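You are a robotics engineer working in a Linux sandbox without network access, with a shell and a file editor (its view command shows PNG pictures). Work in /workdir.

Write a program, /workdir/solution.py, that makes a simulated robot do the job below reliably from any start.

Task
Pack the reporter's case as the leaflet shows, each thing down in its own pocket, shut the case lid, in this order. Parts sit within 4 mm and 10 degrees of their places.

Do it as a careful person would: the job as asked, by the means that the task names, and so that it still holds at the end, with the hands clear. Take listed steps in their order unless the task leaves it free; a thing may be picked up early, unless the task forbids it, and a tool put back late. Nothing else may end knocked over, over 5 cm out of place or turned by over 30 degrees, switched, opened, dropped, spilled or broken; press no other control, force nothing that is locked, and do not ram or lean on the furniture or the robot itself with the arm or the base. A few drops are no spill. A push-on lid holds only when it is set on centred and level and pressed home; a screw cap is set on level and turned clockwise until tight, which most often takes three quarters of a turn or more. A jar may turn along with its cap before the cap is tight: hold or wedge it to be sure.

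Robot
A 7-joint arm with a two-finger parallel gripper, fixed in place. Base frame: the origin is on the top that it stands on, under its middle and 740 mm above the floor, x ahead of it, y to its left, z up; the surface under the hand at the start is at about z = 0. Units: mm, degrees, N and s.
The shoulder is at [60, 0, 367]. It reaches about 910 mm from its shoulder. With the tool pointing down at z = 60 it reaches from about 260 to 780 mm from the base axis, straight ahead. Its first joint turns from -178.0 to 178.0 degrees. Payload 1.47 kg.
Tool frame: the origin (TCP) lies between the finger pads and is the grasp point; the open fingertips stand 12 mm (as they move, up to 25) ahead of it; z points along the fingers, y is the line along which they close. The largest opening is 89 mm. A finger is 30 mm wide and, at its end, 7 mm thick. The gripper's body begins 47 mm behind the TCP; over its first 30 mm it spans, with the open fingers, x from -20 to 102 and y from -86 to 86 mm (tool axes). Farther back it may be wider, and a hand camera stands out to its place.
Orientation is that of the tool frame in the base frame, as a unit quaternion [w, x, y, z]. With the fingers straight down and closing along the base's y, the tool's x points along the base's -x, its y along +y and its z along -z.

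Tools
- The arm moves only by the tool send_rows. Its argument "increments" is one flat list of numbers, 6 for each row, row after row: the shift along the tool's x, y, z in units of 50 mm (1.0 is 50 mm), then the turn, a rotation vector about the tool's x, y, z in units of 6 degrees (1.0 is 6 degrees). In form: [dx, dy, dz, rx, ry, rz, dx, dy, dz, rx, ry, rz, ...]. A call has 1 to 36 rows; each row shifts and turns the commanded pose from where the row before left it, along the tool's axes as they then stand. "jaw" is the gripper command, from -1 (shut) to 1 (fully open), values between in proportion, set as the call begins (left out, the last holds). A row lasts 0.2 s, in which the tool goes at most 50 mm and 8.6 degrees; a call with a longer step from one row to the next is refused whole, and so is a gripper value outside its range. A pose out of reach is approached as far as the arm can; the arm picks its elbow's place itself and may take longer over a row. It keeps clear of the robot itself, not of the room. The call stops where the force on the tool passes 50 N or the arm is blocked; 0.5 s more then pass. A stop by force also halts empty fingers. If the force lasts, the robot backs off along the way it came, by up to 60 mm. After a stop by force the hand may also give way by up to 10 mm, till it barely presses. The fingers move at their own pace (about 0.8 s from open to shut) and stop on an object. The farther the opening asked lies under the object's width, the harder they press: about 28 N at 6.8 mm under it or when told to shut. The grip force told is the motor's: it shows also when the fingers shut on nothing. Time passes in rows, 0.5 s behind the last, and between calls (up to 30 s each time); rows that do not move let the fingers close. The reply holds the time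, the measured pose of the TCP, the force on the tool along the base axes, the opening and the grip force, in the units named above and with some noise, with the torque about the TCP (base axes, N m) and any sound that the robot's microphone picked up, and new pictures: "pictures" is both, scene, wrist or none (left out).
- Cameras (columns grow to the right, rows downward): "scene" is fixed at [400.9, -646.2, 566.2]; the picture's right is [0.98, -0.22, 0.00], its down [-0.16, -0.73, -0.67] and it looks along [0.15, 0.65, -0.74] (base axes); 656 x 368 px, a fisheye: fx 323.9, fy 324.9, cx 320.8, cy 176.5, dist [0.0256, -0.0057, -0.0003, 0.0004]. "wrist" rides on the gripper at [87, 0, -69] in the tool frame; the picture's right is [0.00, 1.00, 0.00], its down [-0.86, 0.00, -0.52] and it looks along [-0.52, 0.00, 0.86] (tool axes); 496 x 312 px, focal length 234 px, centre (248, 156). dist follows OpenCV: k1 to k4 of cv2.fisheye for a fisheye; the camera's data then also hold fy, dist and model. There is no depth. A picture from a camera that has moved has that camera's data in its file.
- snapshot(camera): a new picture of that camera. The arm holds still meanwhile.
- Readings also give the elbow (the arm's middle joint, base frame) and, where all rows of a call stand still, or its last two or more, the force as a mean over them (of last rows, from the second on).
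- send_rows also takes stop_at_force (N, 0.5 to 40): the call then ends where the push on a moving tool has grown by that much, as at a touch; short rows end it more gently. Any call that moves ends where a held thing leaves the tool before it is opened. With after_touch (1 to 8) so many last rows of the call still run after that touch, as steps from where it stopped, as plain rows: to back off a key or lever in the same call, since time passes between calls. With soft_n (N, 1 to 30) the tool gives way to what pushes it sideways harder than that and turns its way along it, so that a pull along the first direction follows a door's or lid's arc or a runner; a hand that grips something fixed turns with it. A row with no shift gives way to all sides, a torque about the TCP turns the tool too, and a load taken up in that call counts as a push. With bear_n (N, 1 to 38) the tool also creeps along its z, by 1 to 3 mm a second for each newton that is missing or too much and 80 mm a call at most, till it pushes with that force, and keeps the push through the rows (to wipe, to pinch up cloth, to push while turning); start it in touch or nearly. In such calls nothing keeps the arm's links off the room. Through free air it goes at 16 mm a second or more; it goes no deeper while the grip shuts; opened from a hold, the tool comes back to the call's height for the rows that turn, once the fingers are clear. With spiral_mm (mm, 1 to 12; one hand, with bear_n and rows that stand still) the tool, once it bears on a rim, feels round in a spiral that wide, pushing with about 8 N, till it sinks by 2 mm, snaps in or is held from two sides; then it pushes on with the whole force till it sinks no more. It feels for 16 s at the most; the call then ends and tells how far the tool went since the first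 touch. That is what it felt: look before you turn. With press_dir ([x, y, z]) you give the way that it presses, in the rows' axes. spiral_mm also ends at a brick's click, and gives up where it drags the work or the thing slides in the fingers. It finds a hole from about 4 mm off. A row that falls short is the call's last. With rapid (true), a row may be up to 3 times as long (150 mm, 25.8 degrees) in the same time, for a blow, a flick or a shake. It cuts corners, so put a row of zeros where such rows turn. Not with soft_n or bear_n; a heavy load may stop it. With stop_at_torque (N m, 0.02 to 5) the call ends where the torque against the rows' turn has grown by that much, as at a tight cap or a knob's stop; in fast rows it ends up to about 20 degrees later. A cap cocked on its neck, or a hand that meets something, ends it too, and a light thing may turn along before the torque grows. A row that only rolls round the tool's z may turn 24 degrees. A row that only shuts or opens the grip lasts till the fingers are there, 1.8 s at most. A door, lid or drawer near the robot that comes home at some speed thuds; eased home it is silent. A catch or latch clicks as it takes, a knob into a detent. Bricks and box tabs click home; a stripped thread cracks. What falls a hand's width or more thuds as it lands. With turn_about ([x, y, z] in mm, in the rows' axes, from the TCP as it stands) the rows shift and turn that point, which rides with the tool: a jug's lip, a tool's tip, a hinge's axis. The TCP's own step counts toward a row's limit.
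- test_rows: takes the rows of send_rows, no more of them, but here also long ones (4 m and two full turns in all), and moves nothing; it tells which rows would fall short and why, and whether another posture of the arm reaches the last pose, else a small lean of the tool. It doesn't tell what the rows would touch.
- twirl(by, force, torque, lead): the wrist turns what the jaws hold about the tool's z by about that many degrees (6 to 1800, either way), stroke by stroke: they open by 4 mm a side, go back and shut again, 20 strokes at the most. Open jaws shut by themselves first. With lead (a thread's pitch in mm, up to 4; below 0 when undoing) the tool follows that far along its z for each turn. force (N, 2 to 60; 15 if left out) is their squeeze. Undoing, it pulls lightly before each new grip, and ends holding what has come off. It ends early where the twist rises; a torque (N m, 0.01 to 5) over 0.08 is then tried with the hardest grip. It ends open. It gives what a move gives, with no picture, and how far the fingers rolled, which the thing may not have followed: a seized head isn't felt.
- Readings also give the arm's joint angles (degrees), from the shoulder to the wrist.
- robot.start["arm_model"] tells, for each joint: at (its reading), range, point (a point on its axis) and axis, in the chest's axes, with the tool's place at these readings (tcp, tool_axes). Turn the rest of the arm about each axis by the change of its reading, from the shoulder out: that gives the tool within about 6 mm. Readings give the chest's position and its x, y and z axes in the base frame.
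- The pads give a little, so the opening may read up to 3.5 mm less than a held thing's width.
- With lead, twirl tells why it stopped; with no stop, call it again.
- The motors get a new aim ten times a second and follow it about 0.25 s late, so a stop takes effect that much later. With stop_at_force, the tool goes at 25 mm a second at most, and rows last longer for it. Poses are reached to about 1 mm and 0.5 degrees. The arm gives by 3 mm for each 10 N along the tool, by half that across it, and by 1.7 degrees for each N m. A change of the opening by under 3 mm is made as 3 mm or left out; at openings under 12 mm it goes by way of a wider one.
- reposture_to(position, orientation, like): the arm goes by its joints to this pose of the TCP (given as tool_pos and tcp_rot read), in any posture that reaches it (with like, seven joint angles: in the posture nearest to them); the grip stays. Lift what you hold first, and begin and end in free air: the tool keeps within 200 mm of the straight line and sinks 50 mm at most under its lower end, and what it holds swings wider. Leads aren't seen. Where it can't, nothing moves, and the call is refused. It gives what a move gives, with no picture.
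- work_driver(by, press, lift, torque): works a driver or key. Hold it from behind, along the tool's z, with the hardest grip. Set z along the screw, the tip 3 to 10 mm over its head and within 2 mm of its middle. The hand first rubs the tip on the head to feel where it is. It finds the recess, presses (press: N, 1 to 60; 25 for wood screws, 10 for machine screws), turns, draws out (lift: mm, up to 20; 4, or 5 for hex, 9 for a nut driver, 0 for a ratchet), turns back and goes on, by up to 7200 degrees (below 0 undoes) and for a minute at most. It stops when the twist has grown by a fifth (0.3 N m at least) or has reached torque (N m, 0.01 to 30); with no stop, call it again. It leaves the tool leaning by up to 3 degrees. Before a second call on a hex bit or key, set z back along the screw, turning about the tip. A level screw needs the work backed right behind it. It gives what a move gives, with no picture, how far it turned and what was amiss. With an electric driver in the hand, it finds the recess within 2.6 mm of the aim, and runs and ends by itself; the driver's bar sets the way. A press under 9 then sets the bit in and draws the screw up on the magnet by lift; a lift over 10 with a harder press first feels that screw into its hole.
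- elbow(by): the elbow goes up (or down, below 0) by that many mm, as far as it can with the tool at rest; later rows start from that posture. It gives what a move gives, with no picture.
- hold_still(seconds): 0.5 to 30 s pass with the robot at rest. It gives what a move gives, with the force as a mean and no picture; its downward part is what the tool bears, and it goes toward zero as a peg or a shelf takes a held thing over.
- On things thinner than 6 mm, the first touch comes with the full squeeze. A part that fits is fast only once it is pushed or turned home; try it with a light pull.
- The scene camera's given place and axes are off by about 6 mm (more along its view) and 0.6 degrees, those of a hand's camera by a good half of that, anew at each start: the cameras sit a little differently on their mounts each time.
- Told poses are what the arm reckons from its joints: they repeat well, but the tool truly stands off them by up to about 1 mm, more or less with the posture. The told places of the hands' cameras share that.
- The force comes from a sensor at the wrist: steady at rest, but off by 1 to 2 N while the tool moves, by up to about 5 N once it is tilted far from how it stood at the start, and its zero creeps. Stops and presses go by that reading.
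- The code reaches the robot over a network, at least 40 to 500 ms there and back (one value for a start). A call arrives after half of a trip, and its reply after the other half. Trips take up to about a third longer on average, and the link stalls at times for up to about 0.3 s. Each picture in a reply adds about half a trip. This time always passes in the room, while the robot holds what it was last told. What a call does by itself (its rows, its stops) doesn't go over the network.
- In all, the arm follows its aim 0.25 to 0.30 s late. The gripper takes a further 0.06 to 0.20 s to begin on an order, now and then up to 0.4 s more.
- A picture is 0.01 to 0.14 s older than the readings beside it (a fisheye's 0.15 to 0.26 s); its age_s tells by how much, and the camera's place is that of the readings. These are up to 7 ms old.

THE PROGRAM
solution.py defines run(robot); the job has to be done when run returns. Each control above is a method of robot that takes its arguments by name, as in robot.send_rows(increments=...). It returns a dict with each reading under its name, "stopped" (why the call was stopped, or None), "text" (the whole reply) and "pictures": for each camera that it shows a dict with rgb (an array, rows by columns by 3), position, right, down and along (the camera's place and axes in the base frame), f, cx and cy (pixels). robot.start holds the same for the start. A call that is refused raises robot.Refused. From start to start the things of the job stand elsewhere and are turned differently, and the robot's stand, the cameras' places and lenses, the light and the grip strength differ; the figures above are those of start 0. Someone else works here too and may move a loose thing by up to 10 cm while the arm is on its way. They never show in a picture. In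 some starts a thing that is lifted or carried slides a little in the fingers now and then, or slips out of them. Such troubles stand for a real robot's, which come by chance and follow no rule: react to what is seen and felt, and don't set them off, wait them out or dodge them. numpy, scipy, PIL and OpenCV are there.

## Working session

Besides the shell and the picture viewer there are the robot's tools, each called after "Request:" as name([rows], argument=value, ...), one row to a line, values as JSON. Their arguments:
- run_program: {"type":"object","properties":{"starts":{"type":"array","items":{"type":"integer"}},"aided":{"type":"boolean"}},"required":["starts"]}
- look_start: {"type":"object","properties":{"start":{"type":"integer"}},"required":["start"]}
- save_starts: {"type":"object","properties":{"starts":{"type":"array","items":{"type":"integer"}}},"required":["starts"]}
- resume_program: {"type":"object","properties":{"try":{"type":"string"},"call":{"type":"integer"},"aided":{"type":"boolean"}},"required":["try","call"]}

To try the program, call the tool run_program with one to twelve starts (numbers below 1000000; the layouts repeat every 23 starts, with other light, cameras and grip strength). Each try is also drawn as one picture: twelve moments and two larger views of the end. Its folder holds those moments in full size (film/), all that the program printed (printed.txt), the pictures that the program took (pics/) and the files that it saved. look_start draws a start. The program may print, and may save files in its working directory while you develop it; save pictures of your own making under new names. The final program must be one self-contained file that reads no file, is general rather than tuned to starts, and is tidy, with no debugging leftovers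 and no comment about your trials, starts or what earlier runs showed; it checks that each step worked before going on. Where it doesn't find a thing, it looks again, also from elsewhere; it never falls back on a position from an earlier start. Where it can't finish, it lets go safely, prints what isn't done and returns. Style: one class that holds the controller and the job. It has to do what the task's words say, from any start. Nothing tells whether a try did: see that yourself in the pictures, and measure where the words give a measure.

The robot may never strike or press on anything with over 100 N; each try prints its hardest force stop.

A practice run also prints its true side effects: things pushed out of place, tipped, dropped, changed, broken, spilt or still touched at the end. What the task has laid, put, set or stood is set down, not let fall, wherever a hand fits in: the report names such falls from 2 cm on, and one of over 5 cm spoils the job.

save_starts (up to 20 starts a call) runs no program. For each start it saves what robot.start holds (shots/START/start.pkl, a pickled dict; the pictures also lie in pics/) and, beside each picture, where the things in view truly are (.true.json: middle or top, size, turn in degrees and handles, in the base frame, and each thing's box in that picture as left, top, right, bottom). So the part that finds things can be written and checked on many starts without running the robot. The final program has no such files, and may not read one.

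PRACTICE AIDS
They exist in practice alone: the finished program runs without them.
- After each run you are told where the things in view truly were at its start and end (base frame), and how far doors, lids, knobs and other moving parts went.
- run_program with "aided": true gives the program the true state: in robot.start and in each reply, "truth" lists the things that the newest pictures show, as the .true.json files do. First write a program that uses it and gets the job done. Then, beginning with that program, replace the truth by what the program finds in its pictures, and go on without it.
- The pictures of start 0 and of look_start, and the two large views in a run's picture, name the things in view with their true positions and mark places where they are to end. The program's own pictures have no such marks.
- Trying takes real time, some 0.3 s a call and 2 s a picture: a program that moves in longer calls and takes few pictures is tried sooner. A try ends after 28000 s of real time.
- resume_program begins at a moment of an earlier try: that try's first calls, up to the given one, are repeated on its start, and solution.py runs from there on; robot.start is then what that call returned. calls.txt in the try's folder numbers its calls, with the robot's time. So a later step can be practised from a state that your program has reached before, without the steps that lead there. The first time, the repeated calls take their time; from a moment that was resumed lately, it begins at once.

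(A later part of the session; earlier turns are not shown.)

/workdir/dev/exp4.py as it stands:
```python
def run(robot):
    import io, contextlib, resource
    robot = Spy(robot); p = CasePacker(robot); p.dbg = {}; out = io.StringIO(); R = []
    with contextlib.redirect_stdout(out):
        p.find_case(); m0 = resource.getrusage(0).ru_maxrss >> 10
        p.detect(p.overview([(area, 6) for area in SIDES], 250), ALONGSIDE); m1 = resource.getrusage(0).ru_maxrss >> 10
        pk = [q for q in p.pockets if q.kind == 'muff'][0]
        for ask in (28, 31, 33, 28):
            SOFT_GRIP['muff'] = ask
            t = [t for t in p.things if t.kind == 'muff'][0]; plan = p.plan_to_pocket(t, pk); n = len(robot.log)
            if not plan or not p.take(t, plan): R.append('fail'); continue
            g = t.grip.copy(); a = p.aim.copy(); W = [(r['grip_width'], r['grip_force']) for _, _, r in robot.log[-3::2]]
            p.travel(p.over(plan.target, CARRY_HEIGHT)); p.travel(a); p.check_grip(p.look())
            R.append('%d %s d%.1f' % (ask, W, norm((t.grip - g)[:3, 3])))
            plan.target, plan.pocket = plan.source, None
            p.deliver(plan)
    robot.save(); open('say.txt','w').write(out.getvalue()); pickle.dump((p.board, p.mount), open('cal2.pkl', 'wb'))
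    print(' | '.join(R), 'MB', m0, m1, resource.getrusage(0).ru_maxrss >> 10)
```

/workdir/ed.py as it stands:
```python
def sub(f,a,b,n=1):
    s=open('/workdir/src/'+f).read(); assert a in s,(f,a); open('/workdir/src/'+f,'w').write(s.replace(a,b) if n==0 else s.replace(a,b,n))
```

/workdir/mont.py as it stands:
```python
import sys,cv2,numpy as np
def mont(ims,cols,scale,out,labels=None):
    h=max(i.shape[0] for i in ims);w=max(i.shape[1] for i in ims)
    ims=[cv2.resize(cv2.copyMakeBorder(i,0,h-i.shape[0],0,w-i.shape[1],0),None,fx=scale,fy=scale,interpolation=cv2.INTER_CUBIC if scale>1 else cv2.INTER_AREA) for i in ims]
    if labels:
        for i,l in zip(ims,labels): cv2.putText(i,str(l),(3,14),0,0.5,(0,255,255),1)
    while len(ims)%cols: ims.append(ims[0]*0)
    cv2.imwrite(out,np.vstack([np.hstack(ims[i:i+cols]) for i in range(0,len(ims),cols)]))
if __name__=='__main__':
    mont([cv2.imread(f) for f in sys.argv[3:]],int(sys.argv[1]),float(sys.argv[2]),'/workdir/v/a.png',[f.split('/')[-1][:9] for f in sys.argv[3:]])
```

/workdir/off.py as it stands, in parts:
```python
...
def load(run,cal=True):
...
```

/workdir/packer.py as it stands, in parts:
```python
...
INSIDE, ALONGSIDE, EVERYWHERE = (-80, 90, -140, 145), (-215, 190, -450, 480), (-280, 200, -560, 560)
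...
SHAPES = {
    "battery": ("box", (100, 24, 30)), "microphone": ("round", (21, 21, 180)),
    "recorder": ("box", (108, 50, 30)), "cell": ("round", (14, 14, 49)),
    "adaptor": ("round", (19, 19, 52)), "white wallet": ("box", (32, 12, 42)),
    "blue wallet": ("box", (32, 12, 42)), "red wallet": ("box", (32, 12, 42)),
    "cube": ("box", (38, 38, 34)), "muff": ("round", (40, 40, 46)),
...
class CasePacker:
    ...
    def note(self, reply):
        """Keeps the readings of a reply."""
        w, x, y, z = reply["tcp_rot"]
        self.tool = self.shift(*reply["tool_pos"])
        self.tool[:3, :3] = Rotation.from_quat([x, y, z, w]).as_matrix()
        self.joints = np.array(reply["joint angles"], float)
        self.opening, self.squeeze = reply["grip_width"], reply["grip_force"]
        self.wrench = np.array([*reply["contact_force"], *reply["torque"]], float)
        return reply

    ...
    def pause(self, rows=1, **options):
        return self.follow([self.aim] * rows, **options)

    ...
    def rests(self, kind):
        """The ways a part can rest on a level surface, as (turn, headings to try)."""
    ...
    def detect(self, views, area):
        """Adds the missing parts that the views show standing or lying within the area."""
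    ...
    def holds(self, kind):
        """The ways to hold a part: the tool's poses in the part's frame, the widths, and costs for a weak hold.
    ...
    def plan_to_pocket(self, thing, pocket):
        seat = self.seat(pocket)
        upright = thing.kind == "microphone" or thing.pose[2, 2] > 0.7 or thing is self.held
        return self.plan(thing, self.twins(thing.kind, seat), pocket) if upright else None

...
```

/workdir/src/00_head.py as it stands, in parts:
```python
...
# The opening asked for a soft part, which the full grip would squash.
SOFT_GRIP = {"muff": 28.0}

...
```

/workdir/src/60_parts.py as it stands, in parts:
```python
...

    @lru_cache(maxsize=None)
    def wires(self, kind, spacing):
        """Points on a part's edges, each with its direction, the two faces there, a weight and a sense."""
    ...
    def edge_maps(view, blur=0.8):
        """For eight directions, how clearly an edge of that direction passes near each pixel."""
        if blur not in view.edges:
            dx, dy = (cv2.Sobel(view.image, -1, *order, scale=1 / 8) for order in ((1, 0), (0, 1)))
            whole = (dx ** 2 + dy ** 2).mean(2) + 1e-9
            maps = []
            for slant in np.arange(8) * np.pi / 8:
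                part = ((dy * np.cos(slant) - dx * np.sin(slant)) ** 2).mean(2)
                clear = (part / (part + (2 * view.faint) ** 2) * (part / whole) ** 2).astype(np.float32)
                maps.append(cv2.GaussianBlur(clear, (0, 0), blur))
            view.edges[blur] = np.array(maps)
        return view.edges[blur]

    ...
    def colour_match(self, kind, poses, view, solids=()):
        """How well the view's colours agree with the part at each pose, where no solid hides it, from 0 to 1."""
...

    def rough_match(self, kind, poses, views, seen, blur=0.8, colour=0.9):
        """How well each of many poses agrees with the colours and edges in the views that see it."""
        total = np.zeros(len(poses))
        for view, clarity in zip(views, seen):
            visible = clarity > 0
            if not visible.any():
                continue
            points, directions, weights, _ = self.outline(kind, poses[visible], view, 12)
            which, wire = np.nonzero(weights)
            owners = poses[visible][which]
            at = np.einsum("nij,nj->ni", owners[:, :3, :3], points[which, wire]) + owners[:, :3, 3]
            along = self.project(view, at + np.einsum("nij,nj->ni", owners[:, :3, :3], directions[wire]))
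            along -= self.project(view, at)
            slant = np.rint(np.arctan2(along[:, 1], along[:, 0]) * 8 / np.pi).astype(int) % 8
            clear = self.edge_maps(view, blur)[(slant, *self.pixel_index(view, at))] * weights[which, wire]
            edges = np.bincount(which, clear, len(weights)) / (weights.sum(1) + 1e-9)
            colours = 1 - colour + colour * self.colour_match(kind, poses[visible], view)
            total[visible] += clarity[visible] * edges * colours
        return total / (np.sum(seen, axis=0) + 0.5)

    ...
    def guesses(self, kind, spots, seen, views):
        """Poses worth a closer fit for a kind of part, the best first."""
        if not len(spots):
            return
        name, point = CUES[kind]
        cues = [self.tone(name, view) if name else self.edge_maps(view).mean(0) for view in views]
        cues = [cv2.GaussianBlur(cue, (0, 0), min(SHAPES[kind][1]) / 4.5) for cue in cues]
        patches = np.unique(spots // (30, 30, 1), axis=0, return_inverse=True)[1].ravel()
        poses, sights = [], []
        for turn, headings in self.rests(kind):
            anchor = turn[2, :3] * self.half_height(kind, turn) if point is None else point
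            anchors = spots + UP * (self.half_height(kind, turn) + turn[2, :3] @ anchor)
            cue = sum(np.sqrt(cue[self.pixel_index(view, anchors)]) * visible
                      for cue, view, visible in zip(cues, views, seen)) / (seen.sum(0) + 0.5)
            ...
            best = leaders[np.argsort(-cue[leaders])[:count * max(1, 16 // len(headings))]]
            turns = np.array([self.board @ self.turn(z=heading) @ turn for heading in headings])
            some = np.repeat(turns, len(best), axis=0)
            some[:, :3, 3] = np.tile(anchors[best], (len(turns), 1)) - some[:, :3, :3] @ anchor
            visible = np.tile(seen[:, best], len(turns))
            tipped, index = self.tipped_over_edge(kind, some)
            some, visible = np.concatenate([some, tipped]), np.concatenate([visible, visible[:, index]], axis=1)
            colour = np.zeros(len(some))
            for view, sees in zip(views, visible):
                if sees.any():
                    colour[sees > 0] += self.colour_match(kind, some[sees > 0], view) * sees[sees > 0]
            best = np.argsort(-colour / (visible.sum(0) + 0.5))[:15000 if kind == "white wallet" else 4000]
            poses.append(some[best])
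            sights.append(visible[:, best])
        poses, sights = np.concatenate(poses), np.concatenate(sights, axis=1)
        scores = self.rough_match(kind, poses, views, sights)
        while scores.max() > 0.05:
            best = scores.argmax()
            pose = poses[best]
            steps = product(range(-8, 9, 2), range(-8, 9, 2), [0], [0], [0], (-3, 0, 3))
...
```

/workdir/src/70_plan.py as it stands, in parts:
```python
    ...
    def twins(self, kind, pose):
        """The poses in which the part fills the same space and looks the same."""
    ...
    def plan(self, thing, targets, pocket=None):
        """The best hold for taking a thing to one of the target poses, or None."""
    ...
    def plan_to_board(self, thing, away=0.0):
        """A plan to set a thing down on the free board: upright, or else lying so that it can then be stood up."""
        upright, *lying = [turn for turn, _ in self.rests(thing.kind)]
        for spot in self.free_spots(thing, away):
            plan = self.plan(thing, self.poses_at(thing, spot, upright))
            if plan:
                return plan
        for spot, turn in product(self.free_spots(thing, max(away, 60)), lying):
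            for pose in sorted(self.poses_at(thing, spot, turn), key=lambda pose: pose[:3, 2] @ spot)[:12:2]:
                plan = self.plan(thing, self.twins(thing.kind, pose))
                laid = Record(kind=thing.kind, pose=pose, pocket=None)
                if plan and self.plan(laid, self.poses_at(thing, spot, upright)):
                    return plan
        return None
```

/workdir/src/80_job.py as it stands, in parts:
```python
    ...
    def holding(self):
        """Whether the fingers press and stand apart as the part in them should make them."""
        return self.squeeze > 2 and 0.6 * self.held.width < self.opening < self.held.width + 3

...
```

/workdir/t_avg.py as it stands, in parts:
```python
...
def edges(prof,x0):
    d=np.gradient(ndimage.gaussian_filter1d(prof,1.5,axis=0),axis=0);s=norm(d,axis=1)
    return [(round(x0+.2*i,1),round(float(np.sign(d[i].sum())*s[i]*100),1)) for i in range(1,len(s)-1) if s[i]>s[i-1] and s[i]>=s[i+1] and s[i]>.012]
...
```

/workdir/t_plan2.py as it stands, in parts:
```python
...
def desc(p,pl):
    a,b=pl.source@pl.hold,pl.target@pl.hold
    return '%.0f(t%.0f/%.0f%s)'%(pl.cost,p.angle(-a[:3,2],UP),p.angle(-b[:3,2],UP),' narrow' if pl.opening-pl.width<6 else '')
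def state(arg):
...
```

```bash
cd /workdir && cat off.py t_det.py; cat src/65_hunt.py; cat t_drop.py
```

```text
"""offline helpers"""
import pickle,glob,os,time
os.system('cd /workdir; cat src/[0-8]*.py > packer.py')
from packer import *
from mont import mont
np.set_printoptions(suppress=True,linewidth=200)
def load(run,cal=True):
    log=pickle.load(open(run+'/log.pkl','rb'))
    p=CasePacker(Record(start=log[0][2]));views=[];truth={}
    for i,(n,kw,r) in enumerate(log):
        if 'tool_pos' in r: p.note(r)
        for t in r.get('truth') or []: truth[(t['name'],tuple(t['centre']))]=t
        if 'wrist' in (r.get('pictures') or {}):
            v=p.make_view(r['pictures']['wrist']);v.rgb=r['pictures']['wrist']['rgb'];v.i=i;v.truth=r.get('truth');views.append(v)
    if cal:
        if os.path.exists(run+'/cal2.pkl'): p.case,p.mount=pickle.load(open(run+'/cal2.pkl','rb'));p.board=p.case
        else:
            p.case=p.fit_case(p.spot_case(views[0]),views[:1],(4,3,2,2))[0];p.calibrate(views[:4]);pickle.dump((p.case,p.mount),open(run+'/cal2.pkl','wb'))
    p.log=log
    return p,views,list(truth.values())
def wire(p,v,solids,s=2,im=None,col=(0,255,255)):
    if im is None: im=cv2.resize(v.rgb[:,:,::-1],None,fx=s,fy=s,interpolation=cv2.INTER_CUBIC)
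    for so in solids:
        if so.round:
            a=np.linspace(0,2*np.pi,25);L=[np.c_[np.cos(a),np.sin(a),a*0+z] for z in (-1,1)]
        else:
            q=np.array([(-1,-1),(-1,1),(1,1),(1,-1),(-1,-1)]);L=[np.c_[q,np.full(5,z)] for z in (-1,1)]+[np.array([(*c,-1),(*c,1)]) for c in q[:4]]
        for l in L:
            P=p.carry(so.pose,l*so.half)
            if (p.carry(inv(v.told),P)[:,2]<20).any(): continue
            u=(p.project(v,P)+.5)*s-.5
            cv2.polylines(im,[np.round(u*16).astype(np.int32)],False,col,1,cv2.LINE_AA,4)
    return im
SURVEYS=sorted(glob.glob('/workdir/runs/00[67]_start*'),key=lambda r:int(r.split('start')[1]))
NAME={'field recorder':'recorder','interview microphone':'microphone','teal battery pack':'battery','green spare cell':'cell','barrel adaptor':'adaptor','red card wallet':'red wallet','blue card wallet':'blue wallet','white card wallet':'white wallet','gaffer tape roll':'tape','purple earphone pod':'pod','yellow wind muff':'muff','news cube':'cube'}
"""t_det.py RUNGLOB... : first-survey detection vs truth"""
from off import *
import sys
from multiprocessing import Pool
cv2.setNumThreads(1)
def one(r):
    p,V,T=load(r);t0=time.time();p.dbg={};n=14 if int(r.split('/')[-1][:3])<12 else 16;views=V[4:n]
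    p.detect(views,(-215,190,-450,480))
    T=[t for v in V[:n] for t in v.truth or []]
    s=r.split('/')[-1]+' %.0fs '%(time.time()-t0)
    for k in SHAPES:
        tr=[np.array(t['centre']) for t in T if NAME.get(t['name'])==k]
        F=[f for f in p.dbg['fits'] if f.kind==k]
        used=[f for f in F if hasattr(f,'used')]
        rest=max([f.score for f in F if p.plausible(f)]+[0])
        s+=k[:4]+':'
        for f in used:
            e=min([norm(f.pose[:3,3]-c) for c in tr]+[999])
            s+='%d%s%s,'%(f.score*100,'' if e<1.7 or e==999 else '(E%.1f)'%e if e<25 else '(BAD)','' if f.level else 't%d'%p.angle(f.used.pose[:3,2],UP))
            if k in('battery','recorder') and tr:
                y=[t['yaw'] for t in T if NAME.get(t['name'])==k][0];d=(np.degrees(np.arctan2(*f.used.pose[1::-1,0]))-y+180)%360-180
                if abs(d)>1: s+='(yaw%.0f)'%d
            if f.used.pose[2,2]<-.5: s+='(UPSIDE)'
        s+=('MISS' if p.missing(k) else '')+'/%d '%(rest*100)
    pickle.dump([(t.kind,t.pose,t.level) for t in p.things],open(r+'/things2.pkl','wb'))
    so=[p.body(t.kind,t.pose) for t in p.things]
    mont([wire(p,v,so,1.0) for v in views],4,1,r+'/det.png')
    return s
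if __name__=='__main__':
    R=[r for a in sys.argv[1:] for r in sorted(glob.glob('runs/'+a))]
    with Pool(2) as P:
        for s in P.imap(one,R): print(s,flush=True)
    # ------------------------------------------------------------------ finding a part that has tumbled

    def around(self, pose, radius):
        """The area of the board frame round a pose."""
        x, y, _ = self.carry(inv(self.board), pose[:3, 3])
        return x - radius, x + radius, y - radius, y + radius

    def relief(self, kind, area):
        """A function that tells how far poses of a part within an area float over what lies under them."""
        pitch, corner = 2.0, np.subtract(area[::2], 100)
        x, y = np.mgrid[corner[0]:area[1] + 100:pitch, corner[1]:area[3] + 100:pitch]
        drops = self.carry(self.board, np.c_[x.ravel(), y.ravel(), np.full(x.size, CARRY_HEIGHT)])
        solids = self.ground() + self.racks() + [self.body(thing.kind, thing.pose) for thing in self.things]
        falling = np.arange(len(drops))
        while len(falling):
            gaps = [self.distance(solid, drops[falling]) for solid in solids] + [self.foam_distance(drops[falling])]
            gap = np.min(gaps, axis=0)
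            drops[falling, 2] -= np.where(gap > 0, np.maximum(gap, 1), 0)
            falling = falling[gap > 0]
        heights = ndimage.minimum_filter(drops[:, 2].reshape(x.shape), 2)
        outline = self.part_balls(kind, np.eye(4))[:, :3]

        def floating(poses):
            points = self.carry(inv(self.board) @ poses, outline)
            cells = np.clip(np.ceil((points[..., :2] - corner) / pitch), 0, np.subtract(x.shape, 1)).astype(int)
            return (points[..., 2] - heights[cells[..., 0], cells[..., 1]]).min(1)
        return floating

    @staticmethod
    def distinct(poses, scores, pitch):
        """The best pose of each group with about the same place and axis, the best first."""
        poses = poses[np.argsort(-scores)]
        groups = np.rint(np.c_[poses[:, :3, 3] / pitch, 1.4 * poses[:, :3, 2]])
        return poses[np.sort(np.unique(groups, axis=0, return_index=True)[1])]

    def tumbled_guesses(self, kind, area, views, hints):
        """Poses worth a closer fit for a part that may lie anyhow: the best of many throws, improved by trial.

        Some of the throws are turned about like the hints.
        """
        random, floating, size = self.random, self.relief(kind, area), np.array(SHAPES[kind][1])
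        rests = np.array([turn @ flip for turn, _ in self.rests(kind) for flip in self.flips(kind)])

        def rate(some, blur):
            seen = np.array([self.in_sight(view, some[:, :3, 3], self.lid_solids()) * self.clarity(view, some[:, :3, 3])
                             for view in views])
            return self.rough_match(kind, some, views, seen, blur, colour=0.5 if blur > 2 else 0.9)

        def spin(some, turns):
            some[:, :3, :3] = Rotation.from_rotvec(turns).as_matrix() @ some[:, :3, :3]
            return some

        poses, scores, count, brood = [], [], 3000, 50
        tiles = list(product(np.arange(area[0], area[1] - 1, 40), np.arange(area[2], area[3] - 1, 40)))
        for x, y in tiles * (1 + 50 // len(tiles)):
            throws = spin(random.choice(rests, count), random.uniform(0, 2 * np.pi, (count, 1)) * UP)
            for number, hint in enumerate(hints):
                throws[number::4] = hint
            throws = spin(throws, random.normal(size=(count, 3)) * random.choice((0, 0.25, 0.5), (count, 1)))
            throws[:, :3, 3] = self.carry(self.board, (x, y, 0) + random.uniform(0, 40, (count, 3)))
            throws[:, 2, 3] -= floating(throws)
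            rated = rate(throws, 4)
            best = np.argsort(-rated)[:30]
            poses.append(throws[best])
            scores.append(rated[best])
        poses, scores = np.concatenate(poses), np.concatenate(scores)
        for kept, stride, blur in TRIALS:
            poses = np.repeat(self.distinct(poses, scores, max(8, size.max() / 10))[:kept], brood, axis=0)
            steps = stride * random.standard_t(2, (len(poses), 6)) * (np.arange(len(poses)) % brood > 0)[:, None]
            poses[:, :3, 3] += np.einsum("nij,nj->ni", poses[:, :3, :3], steps[:, :3] * np.maximum(size / 50, 0.7))
            poses = spin(poses, 1.6 * steps[:, 3:] / size.max())
            rated = (rate(poses, blur) * self.ramp(np.abs(floating(poses)), 16, 4)).reshape(-1, brood)
            poses, scores = poses[brood * np.arange(len(rated)) + rated.argmax(1)], rated.max(1)
        return list(self.distinct(poses, scores, 12)[:20])

    def likely_fits(self, kind, area, views, hints):
        """The plausible fits of a part within an area, level or not, in any pocket or none, the best first."""
        guesses = hints + self.tumbled_guesses(kind, area, views, hints)
        guesses += islice(self.guesses(kind, *self.spots(area, views), views), 5)
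        guesses += [self.seat(pocket, kind) @ flip for pocket in self.pockets for flip in self.flips(kind)[:2]
                    if not pocket.thing and min(SHAPES[kind][1][:2]) < min(SHAPES[pocket.kind][1][:2]) + 2]
        fits = [self.measure(kind, guess, views, self.scenery()) for guess in guesses]
        best = max(fits, key=self.merit)
        fits += [self.measure(kind, best.pose @ flip, views, self.scenery()) for flip in self.flips(kind)]
        return sorted((fit for fit in fits if fit.shown > 0.8 and self.plausible(fit)), key=self.merit, reverse=True)

    def examine(self, fit):
        """The best fit near a doubtful one, by views from close by."""
        height = max(45.0, fit.pose[2, 3])
        views = self.survey(self.around(fit.pose, 30), 4, 150 + height, height, whole=True)
        views += fit.views if len(views) < 3 else []
        fits = self.likely_fits(fit.kind, self.around(fit.pose, 40), views, [fit.pose])
        self.say(' examined', fit.kind, self.carry(inv(self.board), fit.pose[:3, 3]), fit.score, '->', *[(self.carry(inv(self.board), f.pose[:3, 3]).round().tolist(), round(self.angle(f.pose[:3, 2], UP)), round(float(f.score), 2)) for f in fits[:1]])  # DEV
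        self.unburden(views)
        return fits[:1]

    def hunt(self, kind, area, views, hints, trail):
        """Adds missing parts of a kind, however they lie, once close views bear them out.

        The trail holds the fits examined so far, what came of them, and the margin now asked of a match.
        """
        clear, looks = CLEAR_MATCH[kind], 2 + self.missing(kind)
        for fit in self.likely_fits(kind, area, views, hints):
            fresh = all(old.kind != kind or norm((old.pose - fit.pose)[:3, 3]) > 25 for old in trail.examined)
            if looks and self.missing(kind) and fresh and fit.score > 0.6 * clear and self.plausible(fit):
                looks -= 1
                trail.examined.append(fit)
                trail.fits += self.examine(fit)
                self.adopt(trail.fits, MARGINS[0])
        self.adopt(trail.fits, trail.margin)

"""hunt (with recorded near views) + plan on the drop cases"""
from dr import *
import sys
from multiprocessing import Pool
cv2.setNumThreads(1)
def one(n):
    r,j,d=CASES[n];p,d,far,near=case(n);t=d['truth'];c=np.array(t['centre']);k=d['kind'];t0=time.time();ex=[]
    p.things=[q for q in p.things if not p.gone(q,far)]
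    def survey(area,*a,**kw):
        m=p.carry(p.board,(np.mean(area[:2]),np.mean(area[2:]),0));ex.append(1);return list(near) if near and norm((m-c)[:2])<45 else []
    p.survey=survey;trail=Record(examined=[],fits=[],margin=MARGINS[0]);n0=len(p.things)
    p.hunt(k,p.around(p.shift(*d['place']),140),far,[],trail)
    s='%d %s x%d '%(n,k[:5],len(ex))
    if len(p.things)==n0: return s+'MISS %s'%[(round(f.score,2),round(norm(f.pose[:3,3]-c))) for f in trail.fits]
    th=min(p.things[n0:],key=lambda q:norm(q.pose[:3,3]-c));e=norm(th.pose[:3,3]-c);tilt=p.angle(th.pose[:3,2],UP)
    s+='%d'%(100*max(f.score for f in trail.fits))+(' ERR%.0f'%e if e>2 else '')+(' TILT%d/%d'%(tilt,t['tilt']) if abs(tilt-t['tilt'])>5 and k!='microphone' else '')+(' in' if th.pocket else '')
    if e<2: pickle.dump(th.pose,open(r+'/ref%d.pkl'%j,'wb'))
    return s
if __name__=='__main__':
    N=[n for n in range(len(CASES)) if n not in(5,34)] if sys.argv[1]=='all' else eval(sys.argv[1])
    with Pool(2) as P: print(' | '.join(P.map(one,N,9)))
```

```bash
cd /workdir && cat > t_mem.py <<'E'
from off import *
import tracemalloc, resource, functools, inspect
r=sorted(glob.glob('runs/012*'))[0]
p,V,T=load(r);p.dbg={};views=V[4:16]
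del p.log
print('rss0',resource.getrusage(0).ru_maxrss>>10)
tracemalloc.start(); peaks={}
def wrap(name):
    f=getattr(p,name)
    def g(*a,**k):
        cur=tracemalloc.get_traced_memory()[0]; tracemalloc.reset_peak()
        out=f(*a,**k); pk=tracemalloc.get_traced_memory()[1]
        peaks[name]=max(peaks.get(name,(0,0)),((pk-cur)>>20,cur>>20)); return out
    setattr(p,name,g)
for n in('colour_match','spots','outline','edge_maps','holds','access','tipped_over_edge','viewpoints'): wrap(n)
t0=time.time();p.detect(views,ALONGSIDE);print(time.time()-t0,peaks,resource.getrusage(0).ru_maxrss>>10)
for q in p.pockets:
    t=[t for t in p.things if t.kind==q.kind][0]; p.plan_to_pocket(t,q)
print(peaks,tracemalloc.get_traced_memory()[0]>>20,resource.getrusage(0).ru_maxrss>>10, {k:len(p.holds(k)[0]) for k in SHAPES})
E
OMP_NUM_THREADS=1 python t_mem.py; cat src/10_geom.py | sed -n 1,126p
```

```text
rss0 122
76.71473288536072 {'spots': (39, 0), 'tipped_over_edge': (13, 145), 'colour_match': (220, 175), 'outline': (101, 230), 'edge_maps': (17, 130)} 589
{'spots': (39, 0), 'tipped_over_edge': (13, 145), 'colour_match': (220, 175), 'outline': (101, 230), 'edge_maps': (17, 130), 'holds': (105, 52), 'access': (50, 116)} 121 589 {'battery': 367440, 'microphone': 10732, 'recorder': 382372, 'cell': 10143, 'adaptor': 11533, 'white wallet': 27713, 'blue wallet': 27713, 'red wallet': 27713, 'cube': 26545, 'muff': 14690, 'pod': 13624, 'tape': 14089}
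    # ------------------------------------------------------------------ geometry

    @staticmethod
    def shift(x, y, z):
        pose = np.eye(4)
        pose[:3, 3] = x, y, z
        return pose

    @staticmethod
    def turn(x=0.0, y=0.0, z=0.0):
        """The pose that turns by this rotation vector."""
        pose = np.eye(4)
        pose[:3, :3] = cv2.Rodrigues(np.radians([x, y, z]))[0]
        return pose

    @staticmethod
    def carry(pose, points):
        """Points taken from a frame (or a stack of frames) into its parent frame."""
        points = np.asarray(points, float)
        origin = pose[..., :3, 3] if points.ndim == 1 else pose[..., None, :3, 3]
        return points @ np.swapaxes(pose[..., :3, :3], -1, -2) + origin

    @staticmethod
    def angle(a, b):
        return np.degrees(np.arccos(np.clip(np.dot(a, b) / norm(a) / norm(b), -1, 1)))

    @staticmethod
    def turn_between(a, b):
        """The rotation vector from pose a to pose b, in the axes of a."""
        return Rotation.from_matrix(a[:3, :3].T @ b[:3, :3]).as_rotvec(degrees=True)

    def nudged(self, pose, change):
        """The pose shifted along, and turned on the spot about, the base axes."""
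        moved = self.turn(*change[3:]) @ pose
        moved[:3, 3] = pose[:3, 3] + change[:3]
        return moved

    def solid(self, pose, size, shape="box"):
        return Record(pose=pose, inward=inv(pose), half=np.array(size, float) / 2, round=shape == "round")

    def body(self, kind, pose):
        shape, size = SHAPES[kind]
        return self.solid(pose, size, shape)

    def distance(self, solid, points):
        """How far each point lies outside a solid (below 0: inside)."""
        local = np.abs(self.carry(solid.inward, points))
        z = local[..., 2] - solid.half[2]
        if solid.round:
            x = np.hypot(local[..., 0], local[..., 1]) - solid.half[0]
            y = np.minimum(x, 0)
        else:
            x, y = local[..., 0] - solid.half[0], local[..., 1] - solid.half[1]
        outside = np.sqrt(np.maximum(x, 0) ** 2 + np.maximum(y, 0) ** 2 + np.maximum(z, 0) ** 2)
        return outside + np.minimum(np.maximum(np.maximum(x, y), z), 0)

    def hidden(self, eye, points, solids, margin=1.0):
        """Which points have a solid between them and the eye."""
        covered = np.zeros(len(points), bool)
        for solid in solids:
            start = self.carry(solid.inward, eye)
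            way = self.carry(solid.inward, points) - start + 1e-9
            half = solid.half + margin
            ends = np.array([(-half - start) / way, (half - start) / way])
            enter, leave = ends.min(0).max(1), ends.max(0).min(1)
            if solid.round:
                square = (way[:, :2] ** 2).sum(1)
                nearest = -way[:, :2] @ start[:2] / square
                chord = np.sqrt(np.maximum(nearest ** 2 - (start[:2] @ start[:2] - half[0] ** 2) / square, 0))
                enter, leave = np.maximum(enter, nearest - chord), np.minimum(leave, nearest + chord)
            covered |= (enter < leave) & (leave > 0) & (enter < 1 - (2 + 3 * margin) / norm(way, axis=1))
        return covered

    def lid_pose(self, angle):
        return self.case @ self.shift(*HINGE) @ self.turn(y=-angle)

    def lid_solids(self):
        return [self.solid(self.lid_pose(self.lid_angle) @ self.shift(*at), size) for at, size in LID_PARTS]

    def racks(self):
        return [self.solid(self.board @ self.shift(*at), size) for at, size in RACKS]

    def case_solid(self):
        return self.solid(self.case @ self.shift(*CASE_MIDDLE), CASE_SIZE)

    def foam(self, pocket=None):
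        """The case as fingertips meet it: beside the microphone's pocket it has a notch for them."""
        if pocket is None or pocket.kind != "microphone":
            return [self.case_solid()]
        return [self.solid(self.case @ self.shift(pocket.x + x, pocket.y + y, 0), size) for x, y, size in NOTCH]

    def foam_distance(self, points):
        """How far each point lies outside the case, whose empty pockets are hollow."""
        gaps = [self.distance(self.case_solid(), points)]
        for pocket in self.pockets:
            shape, size = SHAPES[pocket.kind]
            width, length, _ = np.abs(self.case[:3, :3].T @ self.seat(pocket)[:3, :3]) @ size + 2
            if not pocket.thing:
                hollow = self.solid(self.case @ self.shift(pocket.x, pocket.y, pocket.floor + 100), (width, length, 200),
                                    shape if length < 60 else "box")
                gaps.append(-self.distance(hollow, points))
        return np.max(gaps, axis=0)

    def fixtures(self):
        """The lid, the leaflet, the shirt on the table, the robot's stand and mast, and the racks."""
        leaflet = self.board @ self.shift(-269, -339, 0) @ self.turn(z=-10) @ self.turn(y=-30)
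        solids = [self.solid(leaflet @ self.shift(-10, 0, 150), (30, 430, 310)),
                  self.solid(self.board @ self.shift(-205, 600, 30), (210, 240, 60)),
                  self.solid(self.board @ self.shift(-205, 610, 70), (170, 170, 140), "round"),
                  self.solid(self.shift(-3, 45, 51), (286, 346, 102)),
                  self.solid(self.shift(-102, 174, 450), (60, 60, 700), "round"),
                  self.solid(self.shift(*self.shoulder[:2], 250), (140, 140, 320), "round")]
        solids += [self.solid(self.board @ self.shift(*at), size) for at, size in CRADLE]
        return solids + self.racks() + self.lid_solids()

    def ground(self):
        return [self.solid(self.shift(0, 0, -500), (4000, 4000, 1000)),
                self.solid(self.board, BOARD_SIZE + (2 * BOARD_TOP,))]

    def obstacles(self, but=None):
        others = [thing for thing in self.things if thing is not but and thing is not self.held]
        return self.fixtures() + [self.body(thing.kind, thing.pose) for thing in others]

    def scenery(self, but=None):
        return self.obstacles(but) + self.foam()
```

```bash
cd /workdir && python - <<'E'
from ed import sub
sub('60_parts.py', '''            view.edges[blur] = np.array(maps)
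''', '''            view.edges = {blur: np.array(maps, np.float16)}
''')
sub('60_parts.py', '''self.edge_maps(view).mean(0) for view in views]''', '''self.edge_maps(view).mean(0, np.float32) for view in views]''')
sub('60_parts.py', '''    def rough_match(self, kind, poses, views, seen, blur=0.8, colour=0.9):
        """How well each of many poses agrees with the colours and edges in the views that see it."""
        total = np.zeros(len(poses))
        for view, clarity in zip(views, seen):
            visible = clarity > 0
            if not visible.any():
                continue
''', '''    @staticmethod
    def sightings(views, seen, batch=4000):
        """Each view, how well it shows each of many poses, and the indices of those it shows, a batch at a time."""
        for view, clarity in zip(views, seen):
            visible = np.flatnonzero(clarity)
            for first in range(0, len(visible), batch):
                yield view, clarity, visible[first:first + batch]

    def rough_match(self, kind, poses, views, seen, blur=0.8, colour=0.9):
        """How well each of many poses agrees with the colours and edges in the views that see it."""
        total = np.zeros(len(poses))
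        for view, clarity, visible in self.sightings(views, seen):
''')
sub('60_parts.py', '''            for view, sees in zip(views, visible):
                if sees.any():
                    colour[sees > 0] += self.colour_match(kind, some[sees > 0], view) * sees[sees > 0]
''', '''            for view, clarity, batch in self.sightings(views, visible):
                colour[batch] += self.colour_match(kind, some[batch], view) * clarity[batch]
''')
sub('70_plan.py', '''    @lru_cache(maxsize=None)
    def holds''', '''    @lru_cache(maxsize=1)
    def holds''')
E
OMP_NUM_THREADS=1 python t_mem.py; cat t_wall.py
```

```text
rss0 122
79.24345064163208 {'spots': (39, 0), 'tipped_over_edge': (13, 116), 'colour_match': (8, 137), 'outline': (20, 118), 'edge_maps': (17, 62)} 343
{'spots': (39, 0), 'tipped_over_edge': (13, 116), 'colour_match': (8, 137), 'outline': (20, 118), 'edge_maps': (17, 62), 'holds': (105, 2), 'access': (50, 57)} 2 343 {'battery': 367440, 'microphone': 10732, 'recorder': 382372, 'cell': 10143, 'adaptor': 11533, 'white wallet': 27713, 'blue wallet': 27713, 'red wallet': 27713, 'cube': 26545, 'muff': 14690, 'pod': 13624, 'tape': 14089}
"""synthetic: parts at walls"""
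from dr import *
import sys
from multiprocessing import Pool
cv2.setNumThreads(1)
def one(a):
    n,k,rest,where=a
    p,d,far,near=case(n);t0=time.time();turn=p.rests(k)[rest][0]
    if k in('battery','recorder') or 'wallet' in k and rest==2: pass
    yaw={'side':0,'side2':0,'front':90,'rack':90,'lid':0}[where];T=p.turn(z=yaw)@turn
    h=np.abs(T[:3,:3])@SHAPES[k][1]/2
    x,y={'side':(20,-156-h[1]),'side2':(30,156+h[1]),'front':(101+h[0],-110),'rack':(-102+h[0],-280),'lid':(-60,156+h[1])}[where]
    ref=p.board@p.shift(x,y,10+h[2])@T
    p.things=[q for q in p.things if norm((q.pose-ref)[:3,3])>130 and q.kind!=k or q.pocket and q.kind!=k]
    th=Record(kind=k,pose=ref,level=False,views=[],pocket=None);p.things.append(th)
    pk=[q for q in p.pockets if q.kind==k][0];pk.thing=None;t,pl=p.next_move(pk)
    return '%s/%d %s %s %ds | '%(k[:5],rest,where,'NONE' if not pl else '%s c%d w%d l%d'%('P' if pl.pocket else 'B%d'%p.angle(pl.target[:3,2],UP),pl.cost,pl.width,p.angle((pl.source@pl.hold)[:3,2],-UP)),time.time()-t0)
if __name__=='__main__':
    A=[(int(sys.argv[1]),k,r,w) for k,r,W in [('cell',1,'side front rack lid'),('cell',0,'side'),('adaptor',1,'side2 lid'),('red wallet',1,'side2 lid'),('red wallet',0,'side2'),('red wallet',2,'side2'),('cube',0,'side2'),('cube',1,'side2'),('muff',1,'side2'),('pod',1,'side2'),('tape',1,'side2'),('tape',0,'side2'),('battery',0,'side front'),('battery',3,'side'),('recorder',0,'side'),('microphone',0,'side')] for w in W.split()]
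    with Pool(2) as P: print(''.join(P.map(one,A,1)))
```

```bash
cd /workdir && python - <<'E'
from ed import sub
sub('70_plan.py', '''        upright, *lying = [turn for turn, _ in self.rests(thing.kind)]
''', '''        if thing is not self.held and not self.plan(thing, self.twins(thing.kind, thing.pose)):
            return None
        upright, *lying = [turn for turn, _ in self.rests(thing.kind)]
''')
import pickle,glob
for r in sorted(glob.glob('runs/02[67]*')):
    print(r, open(r+'/printed.txt').read()[:600])
    try: L=pickle.load(open(r+'/log.pkl','rb'))
    except Exception: continue
    print(' '.join('%s%.1f/%.1f'%('\nJ%.0f:'%((kw['jaw']+1)*44.5) if 'jaw' in kw else '',x['grip_width'],x['grip_force']) for n,kw,x in L[30:] if 20<x['grip_width']<42))
for r in sorted(glob.glob('runs/02[15]*')):
    try: L=pickle.load(open(r+'/log.pkl','rb'))
    except Exception: continue
    j=None;s=''
    for n,kw,x in L:
        if 'jaw' in kw: j=round((kw['jaw']+1)*44.5)
        if j==28 and x['grip_force']>0.5: s+=' %.0f/%.0f'%(x['grip_width'],x['grip_force'])
    print(r[5:],s[:150])
E
```

```text
runs/026_start16 fail | fail | 33 [(34.0, 2.3), (34.0, 2.9)] d0.3 | fail | fail | fail | fail | fail | fail | fail | fail | fail MB 109 583 826

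runs/027_start16 28 [(32.8, 2.4), (30.0, 4.9)] d0.9 | 31 [(32.0, 6.3), (31.6, 3.2)] d0.4 | 33 [(31.6, 3.7), (31.6, 3.8)] d0.3 | 28 [(32.0, 10.0), (28.1, 0.1)] d0.0 MB 109 582 582


J28:32.8/2.4 30.0/5.3 30.0/4.9 30.0/4.9 30.0/5.2 30.0/5.2 30.0/5.1 30.0/4.8 30.0/5.0 29.6/4.7 
J31:32.0/6.3 31.6/3.2 31.6/3.2 31.6/3.8 31.6/3.2 31.6/3.4 31.6/3.6 31.6/3.1 31.6/3.3 31.6/3.7 
J33:31.6/3.7 31.6/3.7 31.6/3.8 31.6/2.9 31.6/3.3 31.6/3.1 31.6/3.5 31.6/3.5 31.6/3.0 31.6/3.7 
J28:31.2/13.9 32.0/10.0 28.1/0.0 28.1/0.1 28.1/0.1 28.1/0.0 28.1/0.0
021_start0  30/6 30/6 30/6 30/5 30/6 30/5 30/6
021_start10  30/5 30/4 30/5 30/5 30/4 30/5 30/4
021_start11  30/7 30/6 30/6 30/7 30/6 30/7 30/6
021_start13  30/7 30/7 30/6 30/6 30/6 30/7 30/6
021_start14  31/7 30/7 30/7 30/7 30/7 30/7 30/8
021_start15  30/6 30/6 31/7 30/6 30/5 30/6 30/6
021_start3  30/7 30/6 30/6 30/6 30/6 30/5 30/6
021_start9  30/7 30/6 30/6 30/7 30/6 30/6 30/7
025_start12  30/6 30/6 30/6 30/6 30/6 30/6 30/6
025_start16  28/8 33/10 29/3 29/4 29/3 29/4 29/4 29/3 29/4 29/3 29/4 30/9 29/4 29/4 29/6 29/5 30/10 25/17 30/5 30/5 30/5 30/5 30/6 30/6
025_start17  30/6 30/6 30/5 30/6 30/5 30/5 30/5
025_start18 
025_start20  30/6 30/5 30/6 30/6 30/5 30/6 30/5
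025_start21  30/6 30/6 30/5 30/6 30/6 30/6 30/6
025_start22  31/6 31/5 31/4 31/5
```

```bash
cd /workdir && grep -n "def holding" -A6 src/80_job.py; python - <<'E'
from ed import sub
sub('80_job.py', '''        """Whether the fingers press and stand apart as the part in them should make them."""
        return self.squeeze > 2 and''', '''        """Whether the fingers press and stand apart as the part in them should make them. Foam gets time to settle."""
        for _ in range(3):
            if self.held.kind in SOFT_GRIP and self.squeeze <= 1:
                self.pause()
        return self.squeeze > 1 and''')
sub('00_head.py', '"muff": 28.0', '"muff": 33.0')
E
sed -i 's/for ask in (28, 31, 33, 28)/for ask in (33, 33, 33, 33, 33, 33)/' dev/exp4.py; ./build.sh dev/exp4.py
```

```text
103:    def holding(self):
104-        """Whether the fingers press and stand apart as the part in them should make them."""
105-        return self.squeeze > 2 and 0.6 * self.held.width < self.opening < self.held.width + 3
106-
107-    def let_go(self, opening):
108-        """Opens the jaws and draws the hand back."""
109-        self.set_jaws(opening)
```

Request:
run_program(starts=[16,10], aided=true)

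```text
start 16: the program ran to its end; ended at 301 s after 140 calls; force stops 0; side effects: none; picture: runs/030_start16/film.png
truly, at the start (base frame, mm): field recorder middle [734.0, 48.0, 25.0], turned -28.0 degrees; interview microphone middle [636.0, -100.0, 26.0], turned 135.0 degrees; teal battery pack middle [745.0, -83.0, 25.0], turned -62.0 degrees; green spare cell middle [523.0, -128.0, 35.0], turned 92.0 degrees; green spare cell middle [607.0, -127.0, 35.0], turned -59.0 degrees; green spare cell middle [488.0, -95.0, 35.0], turned 168.0 degrees; green spare cell middle [609.0, -197.0, 35.0], turned 82.0 degrees; barrel adaptor middle [144.0, 356.0, 36.0], turned -107.0 degrees; barrel adaptor middle [184.0, 375.0, 36.0], turned 4.0 degrees; barrel adaptor middle [129.0, 318.0, 36.0], turned -126.0 degrees; red card wallet middle [329.0, 265.0, 31.0], turned -20.0 degrees; blue card wallet middle [187.0, 307.0, 31.0], turned -135.0 degrees; white card wallet middle [515.0, 358.0, 6.0], turned -134.0 degrees; gaffer tape roll middle [267.0, 446.0, 23.0], turned -156.0 degrees; purple earphone pod middle [293.0, 365.0, 23.0], turned -121.0 degrees; yellow wind muff middle [411.0, 365.0, 33.0], turned -40.0 degrees
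truly, at the end (base frame, mm): field recorder middle [734.0, 48.0, 25.0], turned -28.0 degrees; interview microphone middle [636.0, -100.0, 26.0], turned 135.0 degrees; teal battery pack middle [745.0, -83.0, 25.0], turned -62.0 degrees; barrel adaptor middle [144.0, 356.0, 36.0], turned -107.0 degrees; barrel adaptor middle [184.0, 375.0, 36.0], turned 4.0 degrees; barrel adaptor middle [129.0, 318.0, 36.0], turned -126.0 degrees; red card wallet middle [329.0, 265.0, 31.0], turned -20.0 degrees; blue card wallet middle [187.0, 307.0, 31.0], turned -135.0 degrees; white card wallet middle [515.0, 358.0, 6.0], turned -134.0 degrees; gaffer tape roll middle [267.0, 446.0, 23.0], turned -156.0 degrees; purple earphone pod middle [293.0, 365.0, 23.0], turned -121.0 degrees; yellow wind muff middle [410.0, 364.0, 33.0], turned -30.0 degrees; news cube middle [362.0, 454.0, 27.0], turned -101.0 degrees; case lid middle [372.0, 40.0, 142.0], turned to 105.0 degrees (shut 0.0, open 105.0); orange reporter case middle [490.0, 158.0, 30.0], turned 135.0 degrees; grey parts board middle [474.0, 142.0, 14.0], turned 135.0 degrees
truly, parts that move: case lid turns from 0 (shut) to 105 (open) degrees: 105 at the start, 105 to 105 on the way, 105 at the end
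33 [(32.5, 3.6), (32.5, 2.9)] d1.1 | 33 [(31.2, 3.6), (31.2, 3.6)] d1.0 | 33 [(31.6, 4.1), (31.6, 2.9)] d0.6 | 33 [(32.0, 5.3), (33.5, 2.2)] d2.4 | 33 [(31.2, 4.2), (31.2, 3.4)] d0.8 | 33 [(31.2, 3.4), (31.2, 3.2)] d0.1 MB 108 336 336

start 10: the program ran to its end; ended at 308 s after 141 calls; force stops 0; side effects: none; picture: runs/030_start10/film.png
truly, at the start (base frame, mm): field recorder middle [821.0, -20.0, 25.0], turned 91.0 degrees; interview microphone middle [706.0, -170.0, 26.0], turned 135.0 degrees; teal battery pack middle [764.0, -120.0, 25.0], turned 135.0 degrees; green spare cell middle [690.0, -198.0, 35.0], turned -46.0 degrees; green spare cell middle [707.0, -114.0, 35.0], turned 116.0 degrees; green spare cell middle [772.0, -182.0, 35.0], turned 142.0 degrees; barrel adaptor middle [346.0, 417.0, 36.0], turned -53.0 degrees; barrel adaptor middle [407.0, 364.0, 36.0], turned 25.0 degrees; barrel adaptor middle [388.0, 295.0, 36.0], turned -5.0 degrees; red card wallet middle [315.0, 237.0, 35.0], turned 135.0 degrees; blue card wallet middle [340.0, 144.0, 31.0], turned 152.0 degrees; white card wallet middle [253.0, 325.0, 31.0], turned 119.0 degrees; gaffer tape roll middle [406.0, 208.0, 23.0], turned 49.0 degrees; purple earphone pod middle [525.0, 335.0, 19.0], turned 15.0 degrees; yellow wind muff middle [327.0, 334.0, 33.0], turned -140.0 degrees; news cube middle [416.0, 436.0, 25.0], turned -3.0 degrees
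truly, at the end (base frame, mm): field recorder middle [821.0, -20.0, 25.0], turned 91.0 degrees; interview microphone middle [706.0, -170.0, 26.0], turned 135.0 degrees; teal battery pack middle [764.0, -120.0, 25.0], turned 135.0 degrees; green spare cell middle [690.0, -198.0, 35.0], turned -46.0 degrees; green spare cell middle [707.0, -114.0, 35.0], turned 116.0 degrees; green spare cell middle [772.0, -182.0, 35.0], turned 142.0 degrees; barrel adaptor middle [346.0, 417.0, 36.0], turned -53.0 degrees; barrel adaptor middle [407.0, 364.0, 36.0], turned 25.0 degrees; barrel adaptor middle [388.0, 295.0, 36.0], turned -5.0 degrees; red card wallet middle [315.0, 237.0, 35.0], turned 135.0 degrees; white card wallet middle [253.0, 325.0, 31.0], turned 119.0 degrees; gaffer tape roll middle [406.0, 208.0, 23.0], turned 49.0 degrees; purple earphone pod middle [525.0, 335.0, 19.0], turned 15.0 degrees; yellow wind muff middle [327.0, 335.0, 33.0], turned -150.0 degrees; news cube middle [416.0, 436.0, 25.0], turned -3.0 degrees; case lid middle [443.0, -31.0, 142.0], turned to 105.0 degrees (shut 0.0, open 105.0)
truly, parts that move: case lid turns from 0 (shut) to 105 (open) degrees: 105 at the start, 105 to 105 on the way, 105 at the end
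33 [(34.1, 2.2), (34.1, 2.3)] d0.1 | 33 [(34.1, 2.9), (33.6, 2.2)] d0.1 | 33 [(34.3, 4.1), (33.6, 2.7)] d0.1 | 33 [(33.6, 2.5), (33.1, 2.2)] d0.2 | 33 [(34.1, 1.3), (34.1, 1.2)] d0.2 | 33 [(33.6, 1.3), (33.6, 1.9)] d4.1 MB 108 338 338
```

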